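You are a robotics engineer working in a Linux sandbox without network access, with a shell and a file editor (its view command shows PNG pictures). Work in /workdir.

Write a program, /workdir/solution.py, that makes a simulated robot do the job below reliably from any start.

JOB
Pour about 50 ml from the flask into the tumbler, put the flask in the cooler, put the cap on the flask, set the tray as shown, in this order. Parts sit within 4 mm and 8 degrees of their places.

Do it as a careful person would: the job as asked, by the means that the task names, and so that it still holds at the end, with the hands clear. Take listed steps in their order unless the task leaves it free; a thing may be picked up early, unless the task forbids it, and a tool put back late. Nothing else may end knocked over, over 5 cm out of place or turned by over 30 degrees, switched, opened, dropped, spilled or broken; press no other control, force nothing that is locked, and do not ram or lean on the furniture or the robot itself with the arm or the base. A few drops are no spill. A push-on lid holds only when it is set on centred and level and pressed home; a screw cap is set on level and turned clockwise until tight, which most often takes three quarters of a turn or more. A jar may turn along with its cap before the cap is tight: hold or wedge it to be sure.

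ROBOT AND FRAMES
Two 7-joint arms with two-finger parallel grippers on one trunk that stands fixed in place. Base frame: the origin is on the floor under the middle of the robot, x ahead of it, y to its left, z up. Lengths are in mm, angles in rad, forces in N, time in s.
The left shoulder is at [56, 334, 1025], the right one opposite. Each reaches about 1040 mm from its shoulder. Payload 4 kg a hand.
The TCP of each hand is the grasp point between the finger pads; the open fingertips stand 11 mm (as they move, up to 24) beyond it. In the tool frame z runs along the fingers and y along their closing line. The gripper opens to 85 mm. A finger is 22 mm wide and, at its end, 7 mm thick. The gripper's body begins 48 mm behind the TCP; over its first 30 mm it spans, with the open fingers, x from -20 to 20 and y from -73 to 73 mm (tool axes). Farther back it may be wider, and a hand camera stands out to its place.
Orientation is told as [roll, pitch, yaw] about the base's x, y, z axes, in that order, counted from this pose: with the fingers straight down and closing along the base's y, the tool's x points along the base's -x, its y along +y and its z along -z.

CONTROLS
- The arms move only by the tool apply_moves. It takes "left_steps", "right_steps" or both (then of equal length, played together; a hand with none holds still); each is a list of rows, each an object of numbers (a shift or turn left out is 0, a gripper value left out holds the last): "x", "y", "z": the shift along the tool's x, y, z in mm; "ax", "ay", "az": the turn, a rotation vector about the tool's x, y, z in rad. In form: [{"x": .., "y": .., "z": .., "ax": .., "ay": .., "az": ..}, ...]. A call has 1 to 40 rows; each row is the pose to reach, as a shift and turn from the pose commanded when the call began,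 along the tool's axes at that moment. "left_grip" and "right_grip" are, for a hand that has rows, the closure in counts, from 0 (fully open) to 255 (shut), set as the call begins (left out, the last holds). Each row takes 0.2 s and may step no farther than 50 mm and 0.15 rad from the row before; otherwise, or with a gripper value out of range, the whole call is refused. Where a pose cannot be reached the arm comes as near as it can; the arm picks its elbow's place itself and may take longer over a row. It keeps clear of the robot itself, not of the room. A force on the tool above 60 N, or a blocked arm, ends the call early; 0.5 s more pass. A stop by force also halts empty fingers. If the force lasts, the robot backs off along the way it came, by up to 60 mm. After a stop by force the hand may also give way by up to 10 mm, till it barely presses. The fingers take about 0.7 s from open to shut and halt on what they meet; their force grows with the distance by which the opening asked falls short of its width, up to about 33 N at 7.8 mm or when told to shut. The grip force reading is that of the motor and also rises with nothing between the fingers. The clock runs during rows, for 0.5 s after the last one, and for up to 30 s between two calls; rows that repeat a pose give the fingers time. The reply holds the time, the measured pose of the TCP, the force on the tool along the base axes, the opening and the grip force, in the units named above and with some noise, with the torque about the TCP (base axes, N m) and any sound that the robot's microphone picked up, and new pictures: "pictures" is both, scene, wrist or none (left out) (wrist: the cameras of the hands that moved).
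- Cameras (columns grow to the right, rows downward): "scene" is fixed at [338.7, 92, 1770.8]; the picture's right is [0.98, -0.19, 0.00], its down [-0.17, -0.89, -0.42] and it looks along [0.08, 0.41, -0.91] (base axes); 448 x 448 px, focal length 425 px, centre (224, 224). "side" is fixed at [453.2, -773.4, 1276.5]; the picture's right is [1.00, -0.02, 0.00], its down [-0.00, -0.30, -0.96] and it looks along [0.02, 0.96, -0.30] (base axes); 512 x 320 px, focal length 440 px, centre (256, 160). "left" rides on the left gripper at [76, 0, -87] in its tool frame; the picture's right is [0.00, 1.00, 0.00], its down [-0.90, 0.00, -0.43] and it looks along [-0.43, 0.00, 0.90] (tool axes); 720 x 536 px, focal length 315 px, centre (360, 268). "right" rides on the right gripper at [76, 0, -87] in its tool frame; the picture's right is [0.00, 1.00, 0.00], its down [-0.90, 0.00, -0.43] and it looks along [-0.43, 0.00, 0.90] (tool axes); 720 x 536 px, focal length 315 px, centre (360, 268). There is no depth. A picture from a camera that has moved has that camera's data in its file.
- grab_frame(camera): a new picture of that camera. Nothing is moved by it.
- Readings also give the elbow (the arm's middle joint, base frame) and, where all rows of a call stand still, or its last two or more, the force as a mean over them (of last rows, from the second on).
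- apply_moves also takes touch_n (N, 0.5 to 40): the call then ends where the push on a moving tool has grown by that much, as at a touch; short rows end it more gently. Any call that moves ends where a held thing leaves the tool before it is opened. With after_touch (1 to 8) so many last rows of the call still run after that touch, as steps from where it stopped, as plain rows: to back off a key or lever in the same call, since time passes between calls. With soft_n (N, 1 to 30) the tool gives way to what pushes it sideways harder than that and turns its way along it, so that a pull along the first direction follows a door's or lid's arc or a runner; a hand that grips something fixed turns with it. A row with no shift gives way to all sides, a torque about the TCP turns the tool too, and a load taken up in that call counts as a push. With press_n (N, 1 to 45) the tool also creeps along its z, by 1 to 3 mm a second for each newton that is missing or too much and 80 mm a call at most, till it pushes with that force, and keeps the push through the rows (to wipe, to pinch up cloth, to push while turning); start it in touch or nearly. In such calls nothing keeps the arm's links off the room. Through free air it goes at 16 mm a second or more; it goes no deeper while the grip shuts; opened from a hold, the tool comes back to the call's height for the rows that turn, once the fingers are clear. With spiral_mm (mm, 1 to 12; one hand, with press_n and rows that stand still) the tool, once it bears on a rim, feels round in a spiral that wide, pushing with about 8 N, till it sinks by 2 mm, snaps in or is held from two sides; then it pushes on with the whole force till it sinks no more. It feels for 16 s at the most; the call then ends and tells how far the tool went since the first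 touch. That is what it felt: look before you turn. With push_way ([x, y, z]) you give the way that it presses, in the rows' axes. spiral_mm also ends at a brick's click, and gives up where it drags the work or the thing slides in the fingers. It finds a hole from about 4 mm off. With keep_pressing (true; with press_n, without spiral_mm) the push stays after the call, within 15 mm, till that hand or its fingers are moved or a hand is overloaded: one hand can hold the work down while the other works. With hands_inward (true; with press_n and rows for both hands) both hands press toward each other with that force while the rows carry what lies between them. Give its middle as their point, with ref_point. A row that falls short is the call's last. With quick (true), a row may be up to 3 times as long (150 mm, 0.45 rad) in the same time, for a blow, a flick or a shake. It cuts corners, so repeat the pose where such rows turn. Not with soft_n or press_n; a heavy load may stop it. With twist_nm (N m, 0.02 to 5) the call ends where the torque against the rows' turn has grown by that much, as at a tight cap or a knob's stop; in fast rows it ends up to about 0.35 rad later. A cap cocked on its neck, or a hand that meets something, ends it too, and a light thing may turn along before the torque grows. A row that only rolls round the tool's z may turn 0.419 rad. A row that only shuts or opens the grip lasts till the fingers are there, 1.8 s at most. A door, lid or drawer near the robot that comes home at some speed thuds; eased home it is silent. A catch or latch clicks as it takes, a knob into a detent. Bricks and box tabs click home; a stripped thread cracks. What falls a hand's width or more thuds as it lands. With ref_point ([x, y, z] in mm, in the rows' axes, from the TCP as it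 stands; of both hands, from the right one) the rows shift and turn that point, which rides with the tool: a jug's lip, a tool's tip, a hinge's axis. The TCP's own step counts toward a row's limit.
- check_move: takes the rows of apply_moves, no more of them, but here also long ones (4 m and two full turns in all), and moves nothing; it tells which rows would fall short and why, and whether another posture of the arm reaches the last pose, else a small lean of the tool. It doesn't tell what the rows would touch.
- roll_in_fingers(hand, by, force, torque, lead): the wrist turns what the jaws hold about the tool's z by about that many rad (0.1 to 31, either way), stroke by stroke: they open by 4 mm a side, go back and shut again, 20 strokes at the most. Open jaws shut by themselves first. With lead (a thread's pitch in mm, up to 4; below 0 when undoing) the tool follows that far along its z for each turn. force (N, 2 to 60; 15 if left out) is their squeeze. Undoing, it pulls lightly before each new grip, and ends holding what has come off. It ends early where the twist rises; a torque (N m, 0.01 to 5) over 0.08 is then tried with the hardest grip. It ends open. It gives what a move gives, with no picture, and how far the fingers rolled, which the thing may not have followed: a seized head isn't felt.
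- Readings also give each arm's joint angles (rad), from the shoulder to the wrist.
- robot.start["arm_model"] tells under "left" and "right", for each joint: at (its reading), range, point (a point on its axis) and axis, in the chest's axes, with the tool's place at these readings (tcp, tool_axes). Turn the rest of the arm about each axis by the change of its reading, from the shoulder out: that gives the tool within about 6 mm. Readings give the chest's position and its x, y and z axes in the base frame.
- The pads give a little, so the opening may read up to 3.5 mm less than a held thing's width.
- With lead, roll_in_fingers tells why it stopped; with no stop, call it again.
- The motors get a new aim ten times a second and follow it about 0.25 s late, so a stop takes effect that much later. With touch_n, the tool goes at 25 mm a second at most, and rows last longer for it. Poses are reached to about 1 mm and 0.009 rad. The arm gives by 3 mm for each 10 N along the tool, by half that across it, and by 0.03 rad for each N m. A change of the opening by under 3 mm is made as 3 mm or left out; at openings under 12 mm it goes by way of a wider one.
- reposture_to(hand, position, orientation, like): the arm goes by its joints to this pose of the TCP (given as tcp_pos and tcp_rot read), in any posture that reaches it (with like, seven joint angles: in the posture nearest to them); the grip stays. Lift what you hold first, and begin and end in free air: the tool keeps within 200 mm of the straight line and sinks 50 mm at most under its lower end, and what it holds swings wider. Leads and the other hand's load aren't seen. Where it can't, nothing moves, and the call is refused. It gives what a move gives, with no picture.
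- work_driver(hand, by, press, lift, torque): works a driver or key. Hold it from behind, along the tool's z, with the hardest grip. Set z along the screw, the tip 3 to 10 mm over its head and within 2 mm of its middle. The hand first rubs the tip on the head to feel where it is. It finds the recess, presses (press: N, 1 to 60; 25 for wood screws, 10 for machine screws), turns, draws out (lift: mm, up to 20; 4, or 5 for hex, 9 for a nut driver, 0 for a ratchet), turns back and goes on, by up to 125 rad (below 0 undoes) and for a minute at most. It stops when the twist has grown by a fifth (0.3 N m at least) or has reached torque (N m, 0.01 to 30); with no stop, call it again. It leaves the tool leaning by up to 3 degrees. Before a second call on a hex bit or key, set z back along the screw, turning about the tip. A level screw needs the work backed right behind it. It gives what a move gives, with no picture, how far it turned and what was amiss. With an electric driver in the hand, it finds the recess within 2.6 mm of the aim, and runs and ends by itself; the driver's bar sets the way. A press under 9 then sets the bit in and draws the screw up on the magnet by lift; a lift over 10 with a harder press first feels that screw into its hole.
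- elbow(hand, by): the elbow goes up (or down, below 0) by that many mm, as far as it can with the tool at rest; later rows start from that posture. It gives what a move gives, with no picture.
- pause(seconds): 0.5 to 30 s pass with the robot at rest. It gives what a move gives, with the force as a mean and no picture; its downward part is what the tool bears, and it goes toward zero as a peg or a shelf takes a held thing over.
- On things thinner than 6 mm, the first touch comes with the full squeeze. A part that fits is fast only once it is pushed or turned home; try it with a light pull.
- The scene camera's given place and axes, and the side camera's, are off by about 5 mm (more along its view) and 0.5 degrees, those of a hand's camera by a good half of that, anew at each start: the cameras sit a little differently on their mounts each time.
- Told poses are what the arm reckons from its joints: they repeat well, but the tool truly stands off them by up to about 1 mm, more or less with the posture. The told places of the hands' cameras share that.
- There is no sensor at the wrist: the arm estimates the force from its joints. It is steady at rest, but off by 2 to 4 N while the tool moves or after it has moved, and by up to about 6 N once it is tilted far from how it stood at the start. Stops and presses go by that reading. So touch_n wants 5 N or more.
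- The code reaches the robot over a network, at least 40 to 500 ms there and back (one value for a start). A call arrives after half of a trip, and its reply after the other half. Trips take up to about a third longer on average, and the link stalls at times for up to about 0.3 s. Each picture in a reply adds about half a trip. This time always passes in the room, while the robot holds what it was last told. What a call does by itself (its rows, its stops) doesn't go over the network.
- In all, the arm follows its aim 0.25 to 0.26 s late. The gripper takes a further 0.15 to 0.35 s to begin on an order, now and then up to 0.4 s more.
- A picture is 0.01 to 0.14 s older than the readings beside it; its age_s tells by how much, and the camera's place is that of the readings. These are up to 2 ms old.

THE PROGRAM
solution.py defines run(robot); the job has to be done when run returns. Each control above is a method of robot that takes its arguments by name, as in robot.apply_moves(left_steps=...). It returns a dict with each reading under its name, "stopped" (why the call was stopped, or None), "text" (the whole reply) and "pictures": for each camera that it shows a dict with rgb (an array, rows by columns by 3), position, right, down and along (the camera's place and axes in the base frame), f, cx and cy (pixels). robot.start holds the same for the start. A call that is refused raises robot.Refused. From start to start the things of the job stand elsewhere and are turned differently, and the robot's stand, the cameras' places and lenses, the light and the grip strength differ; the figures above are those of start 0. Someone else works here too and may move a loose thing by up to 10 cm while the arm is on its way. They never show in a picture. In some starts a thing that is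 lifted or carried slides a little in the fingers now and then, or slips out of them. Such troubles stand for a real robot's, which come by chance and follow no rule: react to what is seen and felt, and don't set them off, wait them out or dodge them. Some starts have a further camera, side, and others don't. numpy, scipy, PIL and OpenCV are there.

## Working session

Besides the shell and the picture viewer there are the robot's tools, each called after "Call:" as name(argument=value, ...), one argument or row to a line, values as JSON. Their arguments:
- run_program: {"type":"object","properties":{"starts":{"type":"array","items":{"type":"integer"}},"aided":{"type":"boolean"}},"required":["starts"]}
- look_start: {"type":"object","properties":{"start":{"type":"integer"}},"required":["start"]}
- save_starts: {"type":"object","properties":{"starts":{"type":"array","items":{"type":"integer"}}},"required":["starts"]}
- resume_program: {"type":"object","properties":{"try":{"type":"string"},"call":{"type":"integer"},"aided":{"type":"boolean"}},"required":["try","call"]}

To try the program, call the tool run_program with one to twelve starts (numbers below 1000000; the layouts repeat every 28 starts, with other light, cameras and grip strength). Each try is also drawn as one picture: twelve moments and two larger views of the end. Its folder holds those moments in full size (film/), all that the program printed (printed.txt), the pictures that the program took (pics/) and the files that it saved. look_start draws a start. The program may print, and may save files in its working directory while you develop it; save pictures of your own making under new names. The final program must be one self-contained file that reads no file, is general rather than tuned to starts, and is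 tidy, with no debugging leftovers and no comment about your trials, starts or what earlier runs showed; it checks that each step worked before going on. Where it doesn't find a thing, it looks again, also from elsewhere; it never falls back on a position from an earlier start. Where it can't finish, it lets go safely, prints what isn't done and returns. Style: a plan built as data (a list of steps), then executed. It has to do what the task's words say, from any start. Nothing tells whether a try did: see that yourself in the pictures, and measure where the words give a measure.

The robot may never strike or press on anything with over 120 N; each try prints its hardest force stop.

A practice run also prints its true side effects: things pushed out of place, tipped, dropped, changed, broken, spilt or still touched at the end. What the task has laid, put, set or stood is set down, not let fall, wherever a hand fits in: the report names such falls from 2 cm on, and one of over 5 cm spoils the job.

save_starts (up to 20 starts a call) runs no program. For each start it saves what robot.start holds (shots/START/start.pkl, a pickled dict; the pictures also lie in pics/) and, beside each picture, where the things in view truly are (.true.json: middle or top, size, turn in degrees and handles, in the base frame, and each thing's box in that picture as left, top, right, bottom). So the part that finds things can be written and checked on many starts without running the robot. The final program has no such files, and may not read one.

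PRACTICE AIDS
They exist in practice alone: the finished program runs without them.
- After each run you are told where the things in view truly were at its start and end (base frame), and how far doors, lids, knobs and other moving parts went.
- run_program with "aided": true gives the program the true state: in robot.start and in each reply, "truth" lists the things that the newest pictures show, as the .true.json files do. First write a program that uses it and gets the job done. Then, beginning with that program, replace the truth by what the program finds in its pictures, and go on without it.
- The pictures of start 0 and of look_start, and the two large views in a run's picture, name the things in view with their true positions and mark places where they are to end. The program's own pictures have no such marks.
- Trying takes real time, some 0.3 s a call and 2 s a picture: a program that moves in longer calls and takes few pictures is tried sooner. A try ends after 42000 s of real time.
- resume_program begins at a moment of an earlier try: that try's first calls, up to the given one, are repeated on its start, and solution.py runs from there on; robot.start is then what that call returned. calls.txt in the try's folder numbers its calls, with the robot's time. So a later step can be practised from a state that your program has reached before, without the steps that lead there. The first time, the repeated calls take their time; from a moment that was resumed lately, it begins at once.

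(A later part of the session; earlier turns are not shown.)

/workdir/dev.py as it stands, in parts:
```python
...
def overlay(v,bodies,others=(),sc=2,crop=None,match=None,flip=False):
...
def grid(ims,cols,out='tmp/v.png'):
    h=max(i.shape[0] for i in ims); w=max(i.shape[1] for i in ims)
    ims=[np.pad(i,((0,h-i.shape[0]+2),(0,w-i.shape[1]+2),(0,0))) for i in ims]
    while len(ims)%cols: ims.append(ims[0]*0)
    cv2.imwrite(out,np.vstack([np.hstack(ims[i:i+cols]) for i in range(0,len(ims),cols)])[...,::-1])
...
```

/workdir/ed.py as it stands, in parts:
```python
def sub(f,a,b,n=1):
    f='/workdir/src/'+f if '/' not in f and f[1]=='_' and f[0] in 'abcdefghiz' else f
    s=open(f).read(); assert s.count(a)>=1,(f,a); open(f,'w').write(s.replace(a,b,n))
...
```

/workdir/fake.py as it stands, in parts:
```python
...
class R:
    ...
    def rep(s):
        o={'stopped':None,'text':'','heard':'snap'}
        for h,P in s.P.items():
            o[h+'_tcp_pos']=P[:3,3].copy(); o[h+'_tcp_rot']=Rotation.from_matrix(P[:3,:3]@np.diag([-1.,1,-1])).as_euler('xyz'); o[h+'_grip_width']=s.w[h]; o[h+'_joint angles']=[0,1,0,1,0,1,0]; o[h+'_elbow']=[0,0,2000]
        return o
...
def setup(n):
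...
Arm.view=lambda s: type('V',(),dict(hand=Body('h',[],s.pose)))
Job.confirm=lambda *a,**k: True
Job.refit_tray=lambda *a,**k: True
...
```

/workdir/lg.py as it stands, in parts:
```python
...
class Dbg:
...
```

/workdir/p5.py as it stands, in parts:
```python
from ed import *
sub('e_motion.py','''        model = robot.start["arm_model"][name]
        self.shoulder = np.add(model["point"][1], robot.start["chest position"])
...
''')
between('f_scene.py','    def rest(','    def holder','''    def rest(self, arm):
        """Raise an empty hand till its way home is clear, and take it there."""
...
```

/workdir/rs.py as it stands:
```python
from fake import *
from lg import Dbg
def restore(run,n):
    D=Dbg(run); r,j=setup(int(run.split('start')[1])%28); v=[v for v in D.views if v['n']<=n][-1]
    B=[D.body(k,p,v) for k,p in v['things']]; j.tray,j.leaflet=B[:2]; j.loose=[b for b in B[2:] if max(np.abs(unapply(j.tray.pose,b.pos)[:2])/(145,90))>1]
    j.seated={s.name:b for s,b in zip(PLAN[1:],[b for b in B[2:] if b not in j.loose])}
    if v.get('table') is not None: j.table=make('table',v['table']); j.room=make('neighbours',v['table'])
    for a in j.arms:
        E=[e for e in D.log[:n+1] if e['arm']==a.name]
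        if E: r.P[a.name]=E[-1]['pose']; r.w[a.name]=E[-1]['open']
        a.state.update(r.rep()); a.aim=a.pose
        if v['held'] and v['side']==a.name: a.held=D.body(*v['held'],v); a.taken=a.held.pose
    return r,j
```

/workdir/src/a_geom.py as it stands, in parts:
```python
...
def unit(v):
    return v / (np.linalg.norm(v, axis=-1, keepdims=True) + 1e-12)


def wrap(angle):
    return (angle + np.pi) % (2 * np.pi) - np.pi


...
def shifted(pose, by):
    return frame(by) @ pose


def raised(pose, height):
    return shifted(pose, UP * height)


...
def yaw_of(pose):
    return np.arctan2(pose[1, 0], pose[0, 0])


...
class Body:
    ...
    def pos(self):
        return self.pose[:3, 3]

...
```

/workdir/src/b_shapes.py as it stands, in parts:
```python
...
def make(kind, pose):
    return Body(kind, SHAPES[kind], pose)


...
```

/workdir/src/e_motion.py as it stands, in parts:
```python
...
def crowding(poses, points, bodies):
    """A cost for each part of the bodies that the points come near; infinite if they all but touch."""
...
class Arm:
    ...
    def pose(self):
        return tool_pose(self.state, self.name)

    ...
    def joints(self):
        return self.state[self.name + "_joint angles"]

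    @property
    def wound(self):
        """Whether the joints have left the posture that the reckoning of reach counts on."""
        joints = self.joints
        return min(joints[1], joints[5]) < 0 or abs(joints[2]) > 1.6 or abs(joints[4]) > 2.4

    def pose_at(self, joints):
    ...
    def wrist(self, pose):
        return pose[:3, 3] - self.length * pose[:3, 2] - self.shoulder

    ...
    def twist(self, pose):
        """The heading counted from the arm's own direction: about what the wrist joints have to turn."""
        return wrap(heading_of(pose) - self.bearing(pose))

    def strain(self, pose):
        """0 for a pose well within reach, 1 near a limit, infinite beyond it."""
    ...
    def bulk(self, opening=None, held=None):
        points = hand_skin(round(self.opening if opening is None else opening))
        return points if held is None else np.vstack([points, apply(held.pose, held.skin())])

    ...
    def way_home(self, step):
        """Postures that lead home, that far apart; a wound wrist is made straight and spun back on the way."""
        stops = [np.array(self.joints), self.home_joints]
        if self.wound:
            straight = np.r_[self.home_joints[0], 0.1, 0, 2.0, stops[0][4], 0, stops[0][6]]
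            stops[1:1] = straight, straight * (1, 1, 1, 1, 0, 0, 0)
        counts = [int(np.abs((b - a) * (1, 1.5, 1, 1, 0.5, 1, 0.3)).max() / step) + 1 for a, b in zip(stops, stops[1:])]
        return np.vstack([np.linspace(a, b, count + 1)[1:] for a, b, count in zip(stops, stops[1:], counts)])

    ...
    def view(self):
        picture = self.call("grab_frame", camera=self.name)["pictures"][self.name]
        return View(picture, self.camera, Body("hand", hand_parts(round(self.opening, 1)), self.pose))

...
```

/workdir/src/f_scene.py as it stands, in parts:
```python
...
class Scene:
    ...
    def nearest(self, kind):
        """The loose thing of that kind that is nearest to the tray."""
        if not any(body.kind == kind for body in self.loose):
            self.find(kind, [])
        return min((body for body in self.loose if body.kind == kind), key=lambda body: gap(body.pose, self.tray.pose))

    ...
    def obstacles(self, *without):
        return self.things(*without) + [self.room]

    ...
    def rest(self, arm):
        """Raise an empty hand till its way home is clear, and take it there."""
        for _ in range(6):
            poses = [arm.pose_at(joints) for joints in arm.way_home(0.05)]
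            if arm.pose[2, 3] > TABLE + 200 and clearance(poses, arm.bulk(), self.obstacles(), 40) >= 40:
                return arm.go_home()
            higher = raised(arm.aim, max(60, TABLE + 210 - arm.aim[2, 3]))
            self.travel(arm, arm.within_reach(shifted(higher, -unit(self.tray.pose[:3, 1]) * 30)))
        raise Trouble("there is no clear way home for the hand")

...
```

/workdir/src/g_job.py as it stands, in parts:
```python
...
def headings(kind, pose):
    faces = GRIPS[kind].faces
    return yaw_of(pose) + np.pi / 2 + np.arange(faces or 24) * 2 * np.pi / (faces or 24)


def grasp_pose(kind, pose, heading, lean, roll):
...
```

```bash
cd /workdir && python3 - <<'EOF'
from ed import *
sub('e_motion.py','''a wound wrist is made straight and spun back on the way."""
        stops = [np.array(self.joints), self.home_joints]
        if self.wound:
            straight = np.r_[self.home_joints[0], 0.1, 0, 2.0, stops[0][4], 0, stops[0][6]]
''','''a flipped wrist is made straight and spun back on the way."""
        stops = [self.joints, self.home_joints]
        if self.flipped:
            straight = np.r_[self.home_joints[0], 0.1, 0, 2.0, self.joints[4], 0, self.joints[6]]
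''')
sub('e_motion.py','''        return self.state[self.name + "_joint angles"]

''','''        return np.array(self.state[self.name + "_joint angles"])

    @property
    def flipped(self):
        return self.joints[5] < 0 or abs(self.joints[4]) > 2.4

''')
sub('e_motion.py','''        joints = self.joints
        return min(joints[1], joints[5]) < 0 or abs(joints[2]) > 1.6 or abs(joints[4]) > 2.4
''','''        return self.flipped or self.joints[1] < 0 or abs(self.joints[2]) > 1.6
''')
sub('f_scene.py','shifted(higher, -unit(self.tray.pose[:3, 1]) * 30)','shifted(higher, -30 * self.tray.pose[:3, 1])')
sub('./fake.py','Job.confirm=','def rest(s,a): s.robot.P[a.name]=a.home; a.state.update(s.robot.rep()); a.aim=a.pose\nJob.rest=rest\nJob.confirm=')
EOF
python3 - <<'EOF'
from rs import *
import dev
D=Dbg('013_start52')
for f in D.fits:
    if f['kind']=='juice' and f['s']>.3: print(f['by'],f['views'],f['after'][:3,3],'%.0f %.2f'%(np.degrees(yaw_of(f['after'])),f['s']))
r,j=restore('013_start52',33); print([(b.kind,b.pos.round()) for b in j.loose],j.table.pos,np.degrees(yaw_of(j.table.pose)),j.leaflet.pos)
r2,j2=setup(24); print(j2.table.pos,np.degrees(yaw_of(j2.table.pose)))
arm=j.arms[1]
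for J in(j,j2):
  fl=J.nearest('flask'); print(fl.pos,np.degrees(yaw_of(fl.pose)))
  for lean in(.3,.5,.65,.785,.92):
    for h in headings('flask',fl.pose):
        g=grasp_pose('flask',fl.pose,h,lean,0); P=[g,raised(g,48),raised(g,96)]; sh=[raised(g,z) for z in range(50,180,25)]
        cr={b.kind:round(crowding(P+sh,arm.bulk(62),[b]),1) for b in J.obstacles(fl) if crowding(P+sh,arm.bulk(62),[b])>0}
        print(lean,'h%.2f tw%.2f flat %.0f'%(wrap(h),arm.twist(g),np.linalg.norm(arm.wrist(g)[:2])),np.array([arm.strain(p) for p in P]),cr)
ims=[]
for i in(len([v for v in D.views if v['n']<=32])-2,len([v for v in D.views if v['n']<=32])-1):
    v=D.view(i); f=[f for f in D.fits if f['by']=='gauge_flask'][0]; ims.append(overlay(v,[make('juice',f['after'])],sc=1,flip=True))
grid(ims,2)
EOF
```

```text
candidates [7, 3, 2, 4] [ 126.5 -612.1  774.3] -109 0.34
candidates [7, 3, 2, 4] [ 151.  -616.1  803.7] -129 0.37
gauge_flask [8, 9] [ 144.5 -615.2  791.9] -129 0.57
[('block', array([ 718., -201.,  740.])), ('handle', array([ 727., -186.,  745.])), ('stirrer', array([ 686., -207.,  745.])), ('stirrer', array([ 726., -233.,  745.])), ('cup', array([ 793., -434.,  740.])), ('pot', array([ 323., -629.,  740.])), ('cap', array([ 247., -582.,  740.])), ('lid', array([ 278., -739.,  740.])), ('saucer', array([ 655., -336.,  740.])), ('saucer', array([ 591., -224.,  740.])), ('tumbler', array([ 398., -806.,  740.])), ('flask', array([ 151., -616.,  740.])), ('picks', array([ 128., -712.,  740.]))] [ 524.6 -506.6  739.9] -135.4020185566814 [ 548.3 -587.9  739.9]
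[ 536.5 -497.1  740. ] -135.16732472209318
[ 151.  -616.1  740. ] -128.53230961323226
0.3 h-0.67 tw0.82 flat 225 [inf inf inf] {}
0.3 h0.90 tw2.38 flat 354 [1. 1. 1.] {}
0.3 h2.47 tw-2.69 flat 374 [1.3 1.3 1.3] {}
0.3 h-2.24 tw-1.28 flat 255 [inf 0.5 inf] {}
0.5 h-0.67 tw1.04 flat 191 [inf inf inf] {}
0.5 h0.90 tw2.48 flat 397 [1.1 1.1 1.1] {}
0.5 h2.47 tw-2.74 flat 426 [1.3 1.3 1.3] {}
0.5 h-2.24 tw-1.50 flat 245 [inf inf inf] {}
0.65 h-0.67 tw1.24 flat 174 [inf inf inf] {}
0.65 h0.90 tw2.53 flat 429 [1.1 1.1 1.1] {}
0.65 h2.47 tw-2.78 flat 462 [1.3 1.3 1.3] {}
0.65 h-2.24 tw-1.66 flat 246 [inf inf inf] {}
0.785 h-0.67 tw1.42 flat 167 [inf inf inf] {}
0.785 h0.90 tw2.57 flat 455 [1.2 1.2 1.2] {}
0.785 h2.47 tw-2.80 flat 492 [1.4 1.4 1.4] {}
0.785 h-2.24 tw-1.79 flat 250 [inf inf inf] {}
0.92 h-0.67 tw1.58 flat 165 [inf inf inf] {}
0.92 h0.90 tw2.60 flat 478 [1.2 1.2 1.2] {'neighbours': np.float64(0.8)}
0.92 h2.47 tw-2.82 flat 518 [1.4 1.4 1.4] {}
0.92 h-2.24 tw-1.89 flat 258 [inf inf inf] {}
[ 143. -615.  740.] -40.0
0.3 h0.87 tw2.38 flat 351 [1. 1. 1.] {}
0.3 h2.44 tw-2.69 flat 371 [1.3 1.3 1.3] {}
0.3 h-2.27 tw-1.28 flat 252 [inf 0.6 inf] {}
0.3 h-0.70 tw0.83 flat 222 [inf inf inf] {}
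0.5 h0.87 tw2.48 flat 394 [1.1 1.1 1.1] {}
0.5 h2.44 tw-2.75 flat 423 [1.3 1.3 1.3] {}
0.5 h-2.27 tw-1.51 flat 242 [inf inf inf] {}
0.5 h-0.70 tw1.05 flat 188 [inf inf inf] {}
0.65 h0.87 tw2.54 flat 425 [1.1 1.1 1.1] {'neighbours': np.float64(0.0)}
0.65 h2.44 tw-2.78 flat 459 [1.3 1.3 1.3] {}
0.65 h-2.27 tw-1.67 flat 243 [inf inf inf] {}
0.65 h-0.70 tw1.25 flat 172 [inf inf inf] {}
0.785 h0.87 tw2.58 flat 452 [1.2 1.2 1.2] {'neighbours': np.float64(0.6)}
0.785 h2.44 tw-2.80 flat 488 [1.4 1.4 1.4] {}
0.785 h-2.27 tw-1.80 flat 248 [inf inf inf] {}
0.785 h-0.70 tw1.43 flat 164 [inf inf inf] {}
0.92 h0.87 tw2.61 flat 475 [1.2 1.2 1.2] {'neighbours': inf}
0.92 h2.44 tw-2.82 flat 514 [1.4 1.4 1.4] {}
0.92 h-2.27 tw-1.90 flat 256 [inf inf inf] {}
0.92 h-0.70 tw1.60 flat 163 [inf inf inf] {}
```

View /workdir/tmp/v.png

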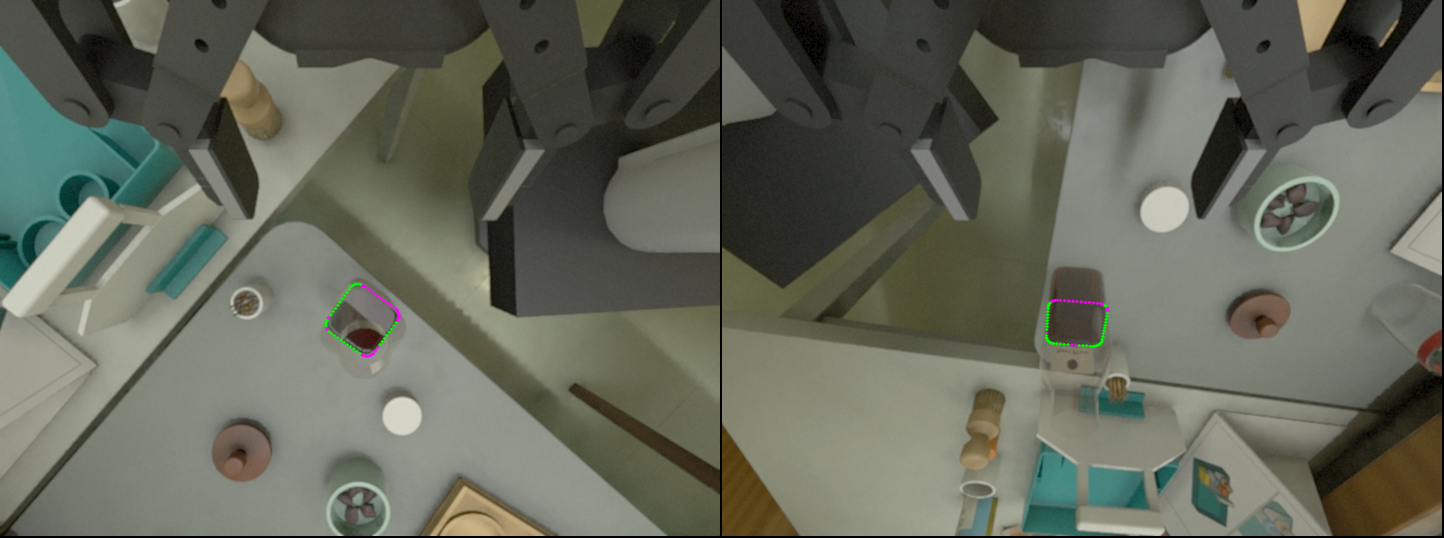

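```bash
cd /workdir && wc -l src/*.py && cat src/a_geom.py src/b_shapes.py
```

```text
  236 src/a_geom.py
  105 src/b_shapes.py
  221 src/c_fit.py
  131 src/d_find.py
  302 src/e_motion.py
  208 src/f_scene.py
  323 src/g_job.py
  150 src/h_pour.py
   54 src/z_plan.py
 1730 total
import contextlib
import functools
import itertools
from typing import NamedTuple

import cv2
import numpy as np
from scipy.spatial.transform import Rotation

# ---------------------------------------------------------------- geometry

TABLE = 740.0
UP = np.array([0.0, 0.0, 1.0])


def unit(v):
    return v / (np.linalg.norm(v, axis=-1, keepdims=True) + 1e-12)


def wrap(angle):
    return (angle + np.pi) % (2 * np.pi) - np.pi


def frame(pos=(0, 0, 0), rot=(0, 0, 0)):
    """A 4 x 4 pose from a position and a rotation vector or matrix."""
    pose = np.eye(4)
    rot = np.asarray(rot, float)
    pose[:3, :3] = rot if rot.ndim == 2 else cv2.Rodrigues(rot)[0]
    pose[:3, 3] = pos
    return pose


def upright(x, y, z, yaw=0.0):
    return frame((x, y, z), (0, 0, yaw))


def inverse(pose):
    return np.linalg.inv(pose)


def apply(pose, points):
    return np.asarray(points, float) @ pose[:3, :3].T + pose[:3, 3]


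def unapply(pose, points):
    return (np.asarray(points, float) - pose[:3, 3]) @ pose[:3, :3]


def shifted(pose, by):
    return frame(by) @ pose


def raised(pose, height):
    return shifted(pose, UP * height)


def turned(pose, rotvec, pivot):
    return frame(pivot, rotvec) @ frame(-np.asarray(pivot)) @ pose


def rotvec_of(matrix):
    return Rotation.from_matrix(matrix[:3, :3]).as_rotvec()


def yaw_of(pose):
    return np.arctan2(pose[1, 0], pose[0, 0])


def tilt_of(pose):
    return np.arccos(np.clip(pose[2, 2], -1, 1))


def gap(a, b):
    return np.linalg.norm(a[:3, 3] - b[:3, 3])


class Prism:
    """A rounded rectangle (half sides `half`, corner radius `r`) drawn out from z0 to z1.

    With no sides it is a cylinder or cone, with no radius a box, with a `wall` hollow.
    `edges` names the lines that show in a picture: t top, i inner top, f inner foot,
    b bottom, s sides. In capitals they show only where a dark wall meets a bright level face.
    d is the rim of a dark top. They show only to an eye that is off the axis by an angle within `seen`.
    """

    def __init__(self, z0, z1, r=0.0, r_top=None, half=(0, 0), wall=None, at=(0, 0), rot=(0, 0, 0),
                 lift=0.0, edges="tbs", clear=False, seen=(0, 4)):
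        self.z0, self.z1, self.r = z0, z1, r
        self.slope = 0.0 if r_top is None else (r_top - r) / (z1 - z0)
        self.half = np.array(half, float)
        self.wall, self.edges, self.clear, self.seen = wall, edges, clear, seen
        self.pose = frame((*at, lift), rot)
        self.middle = apply(self.pose, (0, 0, (z0 + z1) / 2))
        self.reach = np.hypot(np.hypot(*half) + max(r, r_top or 0), (z1 - z0) / 2)
        self.core, self.normal = self._contour()

    def _contour(self):
        core, normal = [], []
        signs = np.array([(1, 1), (-1, 1), (-1, -1), (1, -1), (1, 1)])
        for k in range(4):
            a, b = signs[k] * self.half, signs[k + 1] * self.half
            count = int(np.ceil(self.r ** 0.5 * 2.5))
            for t in (np.arange(count) + 0.5) / max(count, 1):
                core.append(a)
                normal.append((k + t) * np.pi / 2)
            count = int(np.linalg.norm(b - a) ** 0.7 * 0.9)
            for t in (np.arange(count) + 0.5) / max(count, 1):
                core.append(a + t * (b - a))
                normal.append((k + 1) * np.pi / 2)
        normal = np.array(normal)
        return np.c_[core, np.zeros(len(core))], np.c_[np.cos(normal), np.sin(normal), 0 * normal]

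    def radius(self, z):
        return self.r + self.slope * (z - self.z0)

    def ring(self, z, inset=0.0):
        return self.core + self.normal * (self.radius(z) - inset) + UP * z

    def outside(self, p):
        qx, qy = np.abs(p[..., 0]) - self.half[0], np.abs(p[..., 1]) - self.half[1]
        flat = np.hypot(np.maximum(qx, 0), np.maximum(qy, 0)) + np.minimum(np.maximum(qx, qy), 0)
        return flat - self.radius(np.clip(p[..., 2], self.z0, self.z1))

    def distance(self, points):
        """Signed distance of points (in the owner's frame) from the solid."""
        p = unapply(self.pose, points)
        side = self.outside(p)
        if self.wall:
            side = np.maximum(side, -side - self.wall)
        end = np.maximum(self.z0 - p[..., 2], p[..., 2] - self.z1)
        return np.hypot(np.maximum(side, 0), np.maximum(end, 0)) + np.minimum(np.maximum(side, end), 0)

    def hides(self, points, eye, margin):
        """Which points the solid, grown by margin, hides from the eye."""
        p = unapply(self.pose, points)
        d = unapply(self.pose, eye) - p
        dz = np.where(np.abs(d[:, 2]) < 1e-6, 1e-6, d[:, 2])
        ta, tb = (self.z0 - margin - p[:, 2]) / dz, (self.z1 + margin - p[:, 2]) / dz
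        t0, t1 = np.maximum(np.minimum(ta, tb), 0), np.minimum(np.maximum(ta, tb), 1)
        flat = np.hypot(d[:, 0], d[:, 1]) + 1e-9
        nearest = -(p[:, 0] * d[:, 0] + p[:, 1] * d[:, 1]) / flat ** 2
        span = (np.hypot(*self.half) + margin + 1) / flat
        lo, hi = np.clip(nearest - span, t0, t1), np.clip(nearest + span, t0, t1)
        t = np.c_[t0, t1, lo[:, None] + (hi - lo)[:, None] * np.linspace(0, 1, 9 if self.half.any() else 3)]
        side = self.outside(p[:, None] + t[..., None] * d[:, None])
        hit = (t1 > t0) & (side.min(1) < margin)
        return hit & (side.max(1) > -self.wall - margin) if self.wall else hit

    def lines(self, eye):
        """Rows of (point, tangent, way to the brighter side or 0) on the lines seen from the eye."""
        eye = unapply(self.pose, eye)
        if not self.seen[0] <= np.arctan2(np.hypot(*eye[:2]), eye[2] - self.z1) <= self.seen[1]:
            return np.zeros((0, 9))
        along = np.cross(UP, self.normal)
        out = []
        for code in self.edges.replace("s", ""):
            inner, top = code in "iIfF", code in "tTiId"
            p = self.ring(self.z1 if top else self.z0, self.wall if inner else 0)
            outward = -self.normal if inner else self.normal
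            facing = ((outward - UP * self.slope) * unit(eye - p)).sum(1)
            if code.isupper():
                keep, bright = facing > 0.12, -outward if top else outward
            else:
                open_end = eye[2] > self.z1 if top else eye[2] < self.z0
                keep, bright = (facing > 0) | open_end | self.clear, outward * (code == "d")
            out.append(np.c_[p, along, bright][keep])
        if "s" in self.edges:
            count = max(2, int((self.z1 - self.z0) ** 0.7))
            z = self.z0 + (np.arange(count) + 0.5) / count * (self.z1 - self.z0)
            for corner in {(sx * self.half[0], sy * self.half[1]) for sx in (1, -1) for sy in (1, -1)}:
                d = eye[:2] - corner
                cosine = self.radius(eye[2]) / np.linalg.norm(d)
                for sign in (1, -1) if abs(cosine) < 0.98 else ():
                    angle = np.arctan2(d[1], d[0]) + sign * np.arccos(cosine)
                    n = np.array([np.cos(angle), np.sin(angle), 0])
                    if (n[:2] * corner >= 0).all():
                        p = np.array([*corner, 0]) + n * self.radius(z)[:, None] + UP * z[:, None]
                        out.append(np.c_[p, 0 * p + unit(UP + n * self.slope), 0 * p])
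        rows = np.vstack(out + [np.zeros((0, 9))])
        rot = self.pose[:3, :3].T
        return np.c_[apply(self.pose, rows[:, :3]), rows[:, 3:6] @ rot, rows[:, 6:] @ rot]

    def skin(self, spacing):
        """Points spread over the outer wall."""
        ring = np.arange(0, len(self.core), max(1, int(spacing / 3)))
        heights = np.linspace(self.z0, self.z1, int((self.z1 - self.z0) / spacing) + 2)
        return apply(self.pose, np.vstack([self.ring(z)[ring] for z in heights]))


class Body:
    """A rigid thing made of prisms, and where it is."""

    def __init__(self, kind, parts, pose):
        self.kind, self.parts, self.pose = kind, parts, pose

    @property
    def pos(self):
        return self.pose[:3, 3]

    def at(self, pose):
        return Body(self.kind, self.parts, pose)

    def distance(self, points, within=30.0):
        """Distance of each point from the body, capped at `within`."""
        p = unapply(self.pose, points)
        out = np.full(p.shape[:-1], within)
        for part in self.parts:
            near = ((p - part.middle) ** 2).sum(-1) < (part.reach + within) ** 2
            if near.any():
                out[near] = np.minimum(out[near], part.distance(p[near]))
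        return out

    def hides(self, points, eye, margin):
        p, eye = unapply(self.pose, points), unapply(self.pose, eye)
        ray = unit(p - eye)
        hidden = np.zeros(len(p), bool)
        for part in self.parts:
            to = part.middle - eye
            near = (to @ to - (ray @ to) ** 2 < (part.reach + 3) ** 2) & ~hidden
            if not part.clear and near.any():
                hidden[near] = part.hides(p[near], eye, margin)
        return hidden

    def lines(self, eye, others=()):
        """The body's lines in the base frame, without what it or the others hide."""
        local_eye = unapply(self.pose, eye)
        rows = np.vstack([part.lines(local_eye) for part in self.parts])
        rot = self.pose[:3, :3].T
        rows = np.c_[apply(self.pose, rows[:, :3]), rows[:, 3:6] @ rot, rows[:, 6:] @ rot]
        rows = rows[~self.hides(rows[:, :3], eye, -0.25)]
        for other in others:
            rows = rows[~other.hides(rows[:, :3], eye, 1.5)]
        return rows

    def skin(self, spacing=9.0):
        return np.vstack([part.skin(spacing) for part in self.parts])


# ---------------------------------------------------------------- the things and the hand

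FLOOR = 8.0
SEATS = {"near saucer": (-98.0, -41.0), "far saucer": (-98.0, 41.0), "pot": (100.0, -40.0),
         "picks": (115.0, 48.0), "cooler": (52.0, 40.0), "near tube": (-37.0, -24.0),
         "far tube": (-37.0, 24.0), "handle": (0.0, 0.0)}
LEG = 68.0


def tray_parts():
    parts = [Prism(0, FLOOR, half=(145, 90), edges=""),
             Prism(FLOOR, 17, half=(145, 90), wall=5, edges="tIF"),
             Prism(FLOOR, 40, half=(31, 31), wall=3, at=SEATS["cooler"], edges="t"),
             Prism(FLOOR, 20, 17.7, wall=3.4, at=SEATS["picks"], edges="TIFB")]
    parts += [Prism(FLOOR, 13, 34.4, wall=4.5, at=SEATS[seat], edges="TIFB")
              for seat in ("near saucer", "far saucer", "pot")]
    parts += [Prism(FLOOR, 36, 8.85, wall=4.95, at=SEATS[seat], edges="tisb") for seat in ("near tube", "far tube")]
    parts += [Prism(FLOOR, 26, 9.95, wall=4.5, at=(0, y), edges="ti") for y in (-LEG, LEG)]
    return parts


def rod(a, b, r=0.0, **shape):
    """A prism from a to b, which differ in y and z only."""
    a, b = np.array(a, float), np.array(b, float)
    return Prism(0, np.linalg.norm(b - a), r, at=a[:2], lift=a[2],
                 rot=(np.arctan2(a[1] - b[1], b[2] - a[2]), 0, 0), **shape)


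def handle_parts():
    parts = [rod((0, -42, 165), (0, 42, 165), 10.3)]
    for side in (1, -1):
        bend = [(0, side * (44 + 24 * np.cos(a)), 141 + 24 * np.sin(a)) for a in np.linspace(0, np.pi / 2, 5)]
        parts.append(Prism(0, 141, 4.7, at=(0, side * LEG), edges="sb"))
        parts += [rod(a, b, 4.7, edges="s") for a, b in zip(bend, bend[1:])]
    return parts


SHAPES = {
    "tray": tray_parts(),
    "neighbours": [Prism(0, 50, half=(150, 300), at=(-650, 0)), Prism(0, 140, half=(150, 300), at=(640, 0)),
                   Prism(0, 280, half=(150, 120), at=(640, 180)), Prism(0, 900, half=(800, 50), at=(0, 305))],
    "unexplored": [Prism(0, 185, half=(700, 400)), Prism(0, 280, half=(700, 150), at=(0, 340))]
    + [Prism(0, 280, half=(150, 150), at=(x, 200)) for x in (-610, 610)],
    "table": [Prism(-20, 0, 30, half=(430, 195), edges="t")],
    "leaflet": [rod((0, 0.5, 0.5), (0, 134, 264.5), half=(210, 0.5)),
                Prism(0, 240, half=(208, 32), at=(0, 160), edges=""), Prism(0, 120, half=(208, 32), at=(0, 96), edges="")],
    "flask": [Prism(0, 90, 9, half=(16, 16), edges="", clear=True), Prism(90, 116, 27, 14, edges="", clear=True),
              Prism(116, 138, 14, edges="", clear=True), Prism(115, 116, 13.9, edges="d", clear=True, seen=(0, 0.25)),
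              Prism(87, 88, 9, half=(16, 16), edges="t", clear=True, seen=(0, 0.25))],
    "juice": [Prism(-1, 0, 7.5, half=(16, 16), edges="d", clear=True)],
    "saucer": [Prism(0, 12, 28.7, edges="bs"), Prism(12, 15.6, 28.7, wall=3.3, edges="tI")],
    "cup": [Prism(0, 67.6, 22.6, 27, edges="tbs")],
    "tumbler": [Prism(0, 57, 22.6, 26.2, edges="", clear=True), Prism(57, 65.6, 26.5, wall=0.3, edges="tb", clear=True),
                Prism(65.6, 68, 26.7, edges="", clear=True)],
    "pot": [Prism(0, 36, 28.5, wall=3.1, edges="tisb")],
    "lid": [Prism(0, 6.5, 25, edges=""), Prism(6.5, 11.4, 28.6), Prism(11.4, 19, 5.8, edges="s"),
            Prism(19, 30, 8.6, edges="ts")],
    "picks": [Prism(0, 39.3, 13.5, edges="tsb"), Prism(39.3, 58, 8, edges="")],
    "cap": [Prism(0, 16.5, 18.4)],
    "stirrer": [Prism(0, 88, 3.25, edges="sb"), Prism(88, 106.4, 6.1)],
    "handle": handle_parts(),
    "block": [Prism(0, 32, half=(38, 85))],
}
FLASK_RIMS = [Prism(0, 90.5, 12.5, half=(12.5, 12.5)), Prism(0, 118.5, 14), Prism(0, 138.3, 14)]


def make(kind, pose):
    return Body(kind, SHAPES[kind], pose)


def filled_flask(pose, level):
    """The glass hardly shows: the flask is known by its neck from above, and else by the top of its juice."""
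    juice = Prism(level - 1, level, 7.5, half=(16, 16), edges="d", clear=True, seen=(0.25, 4))
    return Body("flask", SHAPES["flask"] + [juice], pose)


def fingertip(opening):
    """How far the fingertips stand beyond the TCP."""
    return 11 + 57 * (np.sqrt(1 - (opening / 114 - 0.1045) ** 2) - 0.767)


@functools.cache
def hand_parts(opening):
    """The gripper as its own camera sees it, in the tool frame."""
    tip, y = fingertip(opening), opening / 2
    parts = [Prism(-100, -47, half=(9, 22), edges=""), Prism(-100, -68, half=(15, 42), edges="")]
    for side in (1, -1):
        parts += [Prism(tip - 37.5, tip, half=(11, 3.5), at=(0, side * (y + 3.5))),
                  Prism(tip - 38, tip - 6, half=(9, 3.5), at=(0, side * (y + 10.5)), edges=""),
                  Prism(tip - 51, tip - 36, half=(14, 14), at=(0, side * (y + 16)), edges=""),
                  rod((0, side * (y + 24), tip - 44), (0, side * (54 + y * 0.27), -70 - y * 0.45), half=(14, 7), edges=""),
                  rod((0, side * (y + 7), tip - 40), (0, side * 13, -84), half=(19.5, 7), edges="")]
    return parts


@functools.cache
def hand_skin(opening):
    """Points on the gripper, its camera and the wrist, in the tool frame."""
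    gripper = [part.skin(7.0) for part in hand_parts(opening)]
    rear = [Prism(-119, -82, half=(14, 19), at=(-41, 0)), Prism(-113, -81, half=(17, 13), at=(84, 0)),
            Prism(-125, -105, half=(17, 6), at=(52, 0)), Prism(-166, -138, half=(22, 46), at=(58, 0)),
            Prism(-230, -100, 39), Prism(-355, -230, 50)]
    return np.vstack(gripper + [part.skin(14.0) for part in rear])
```

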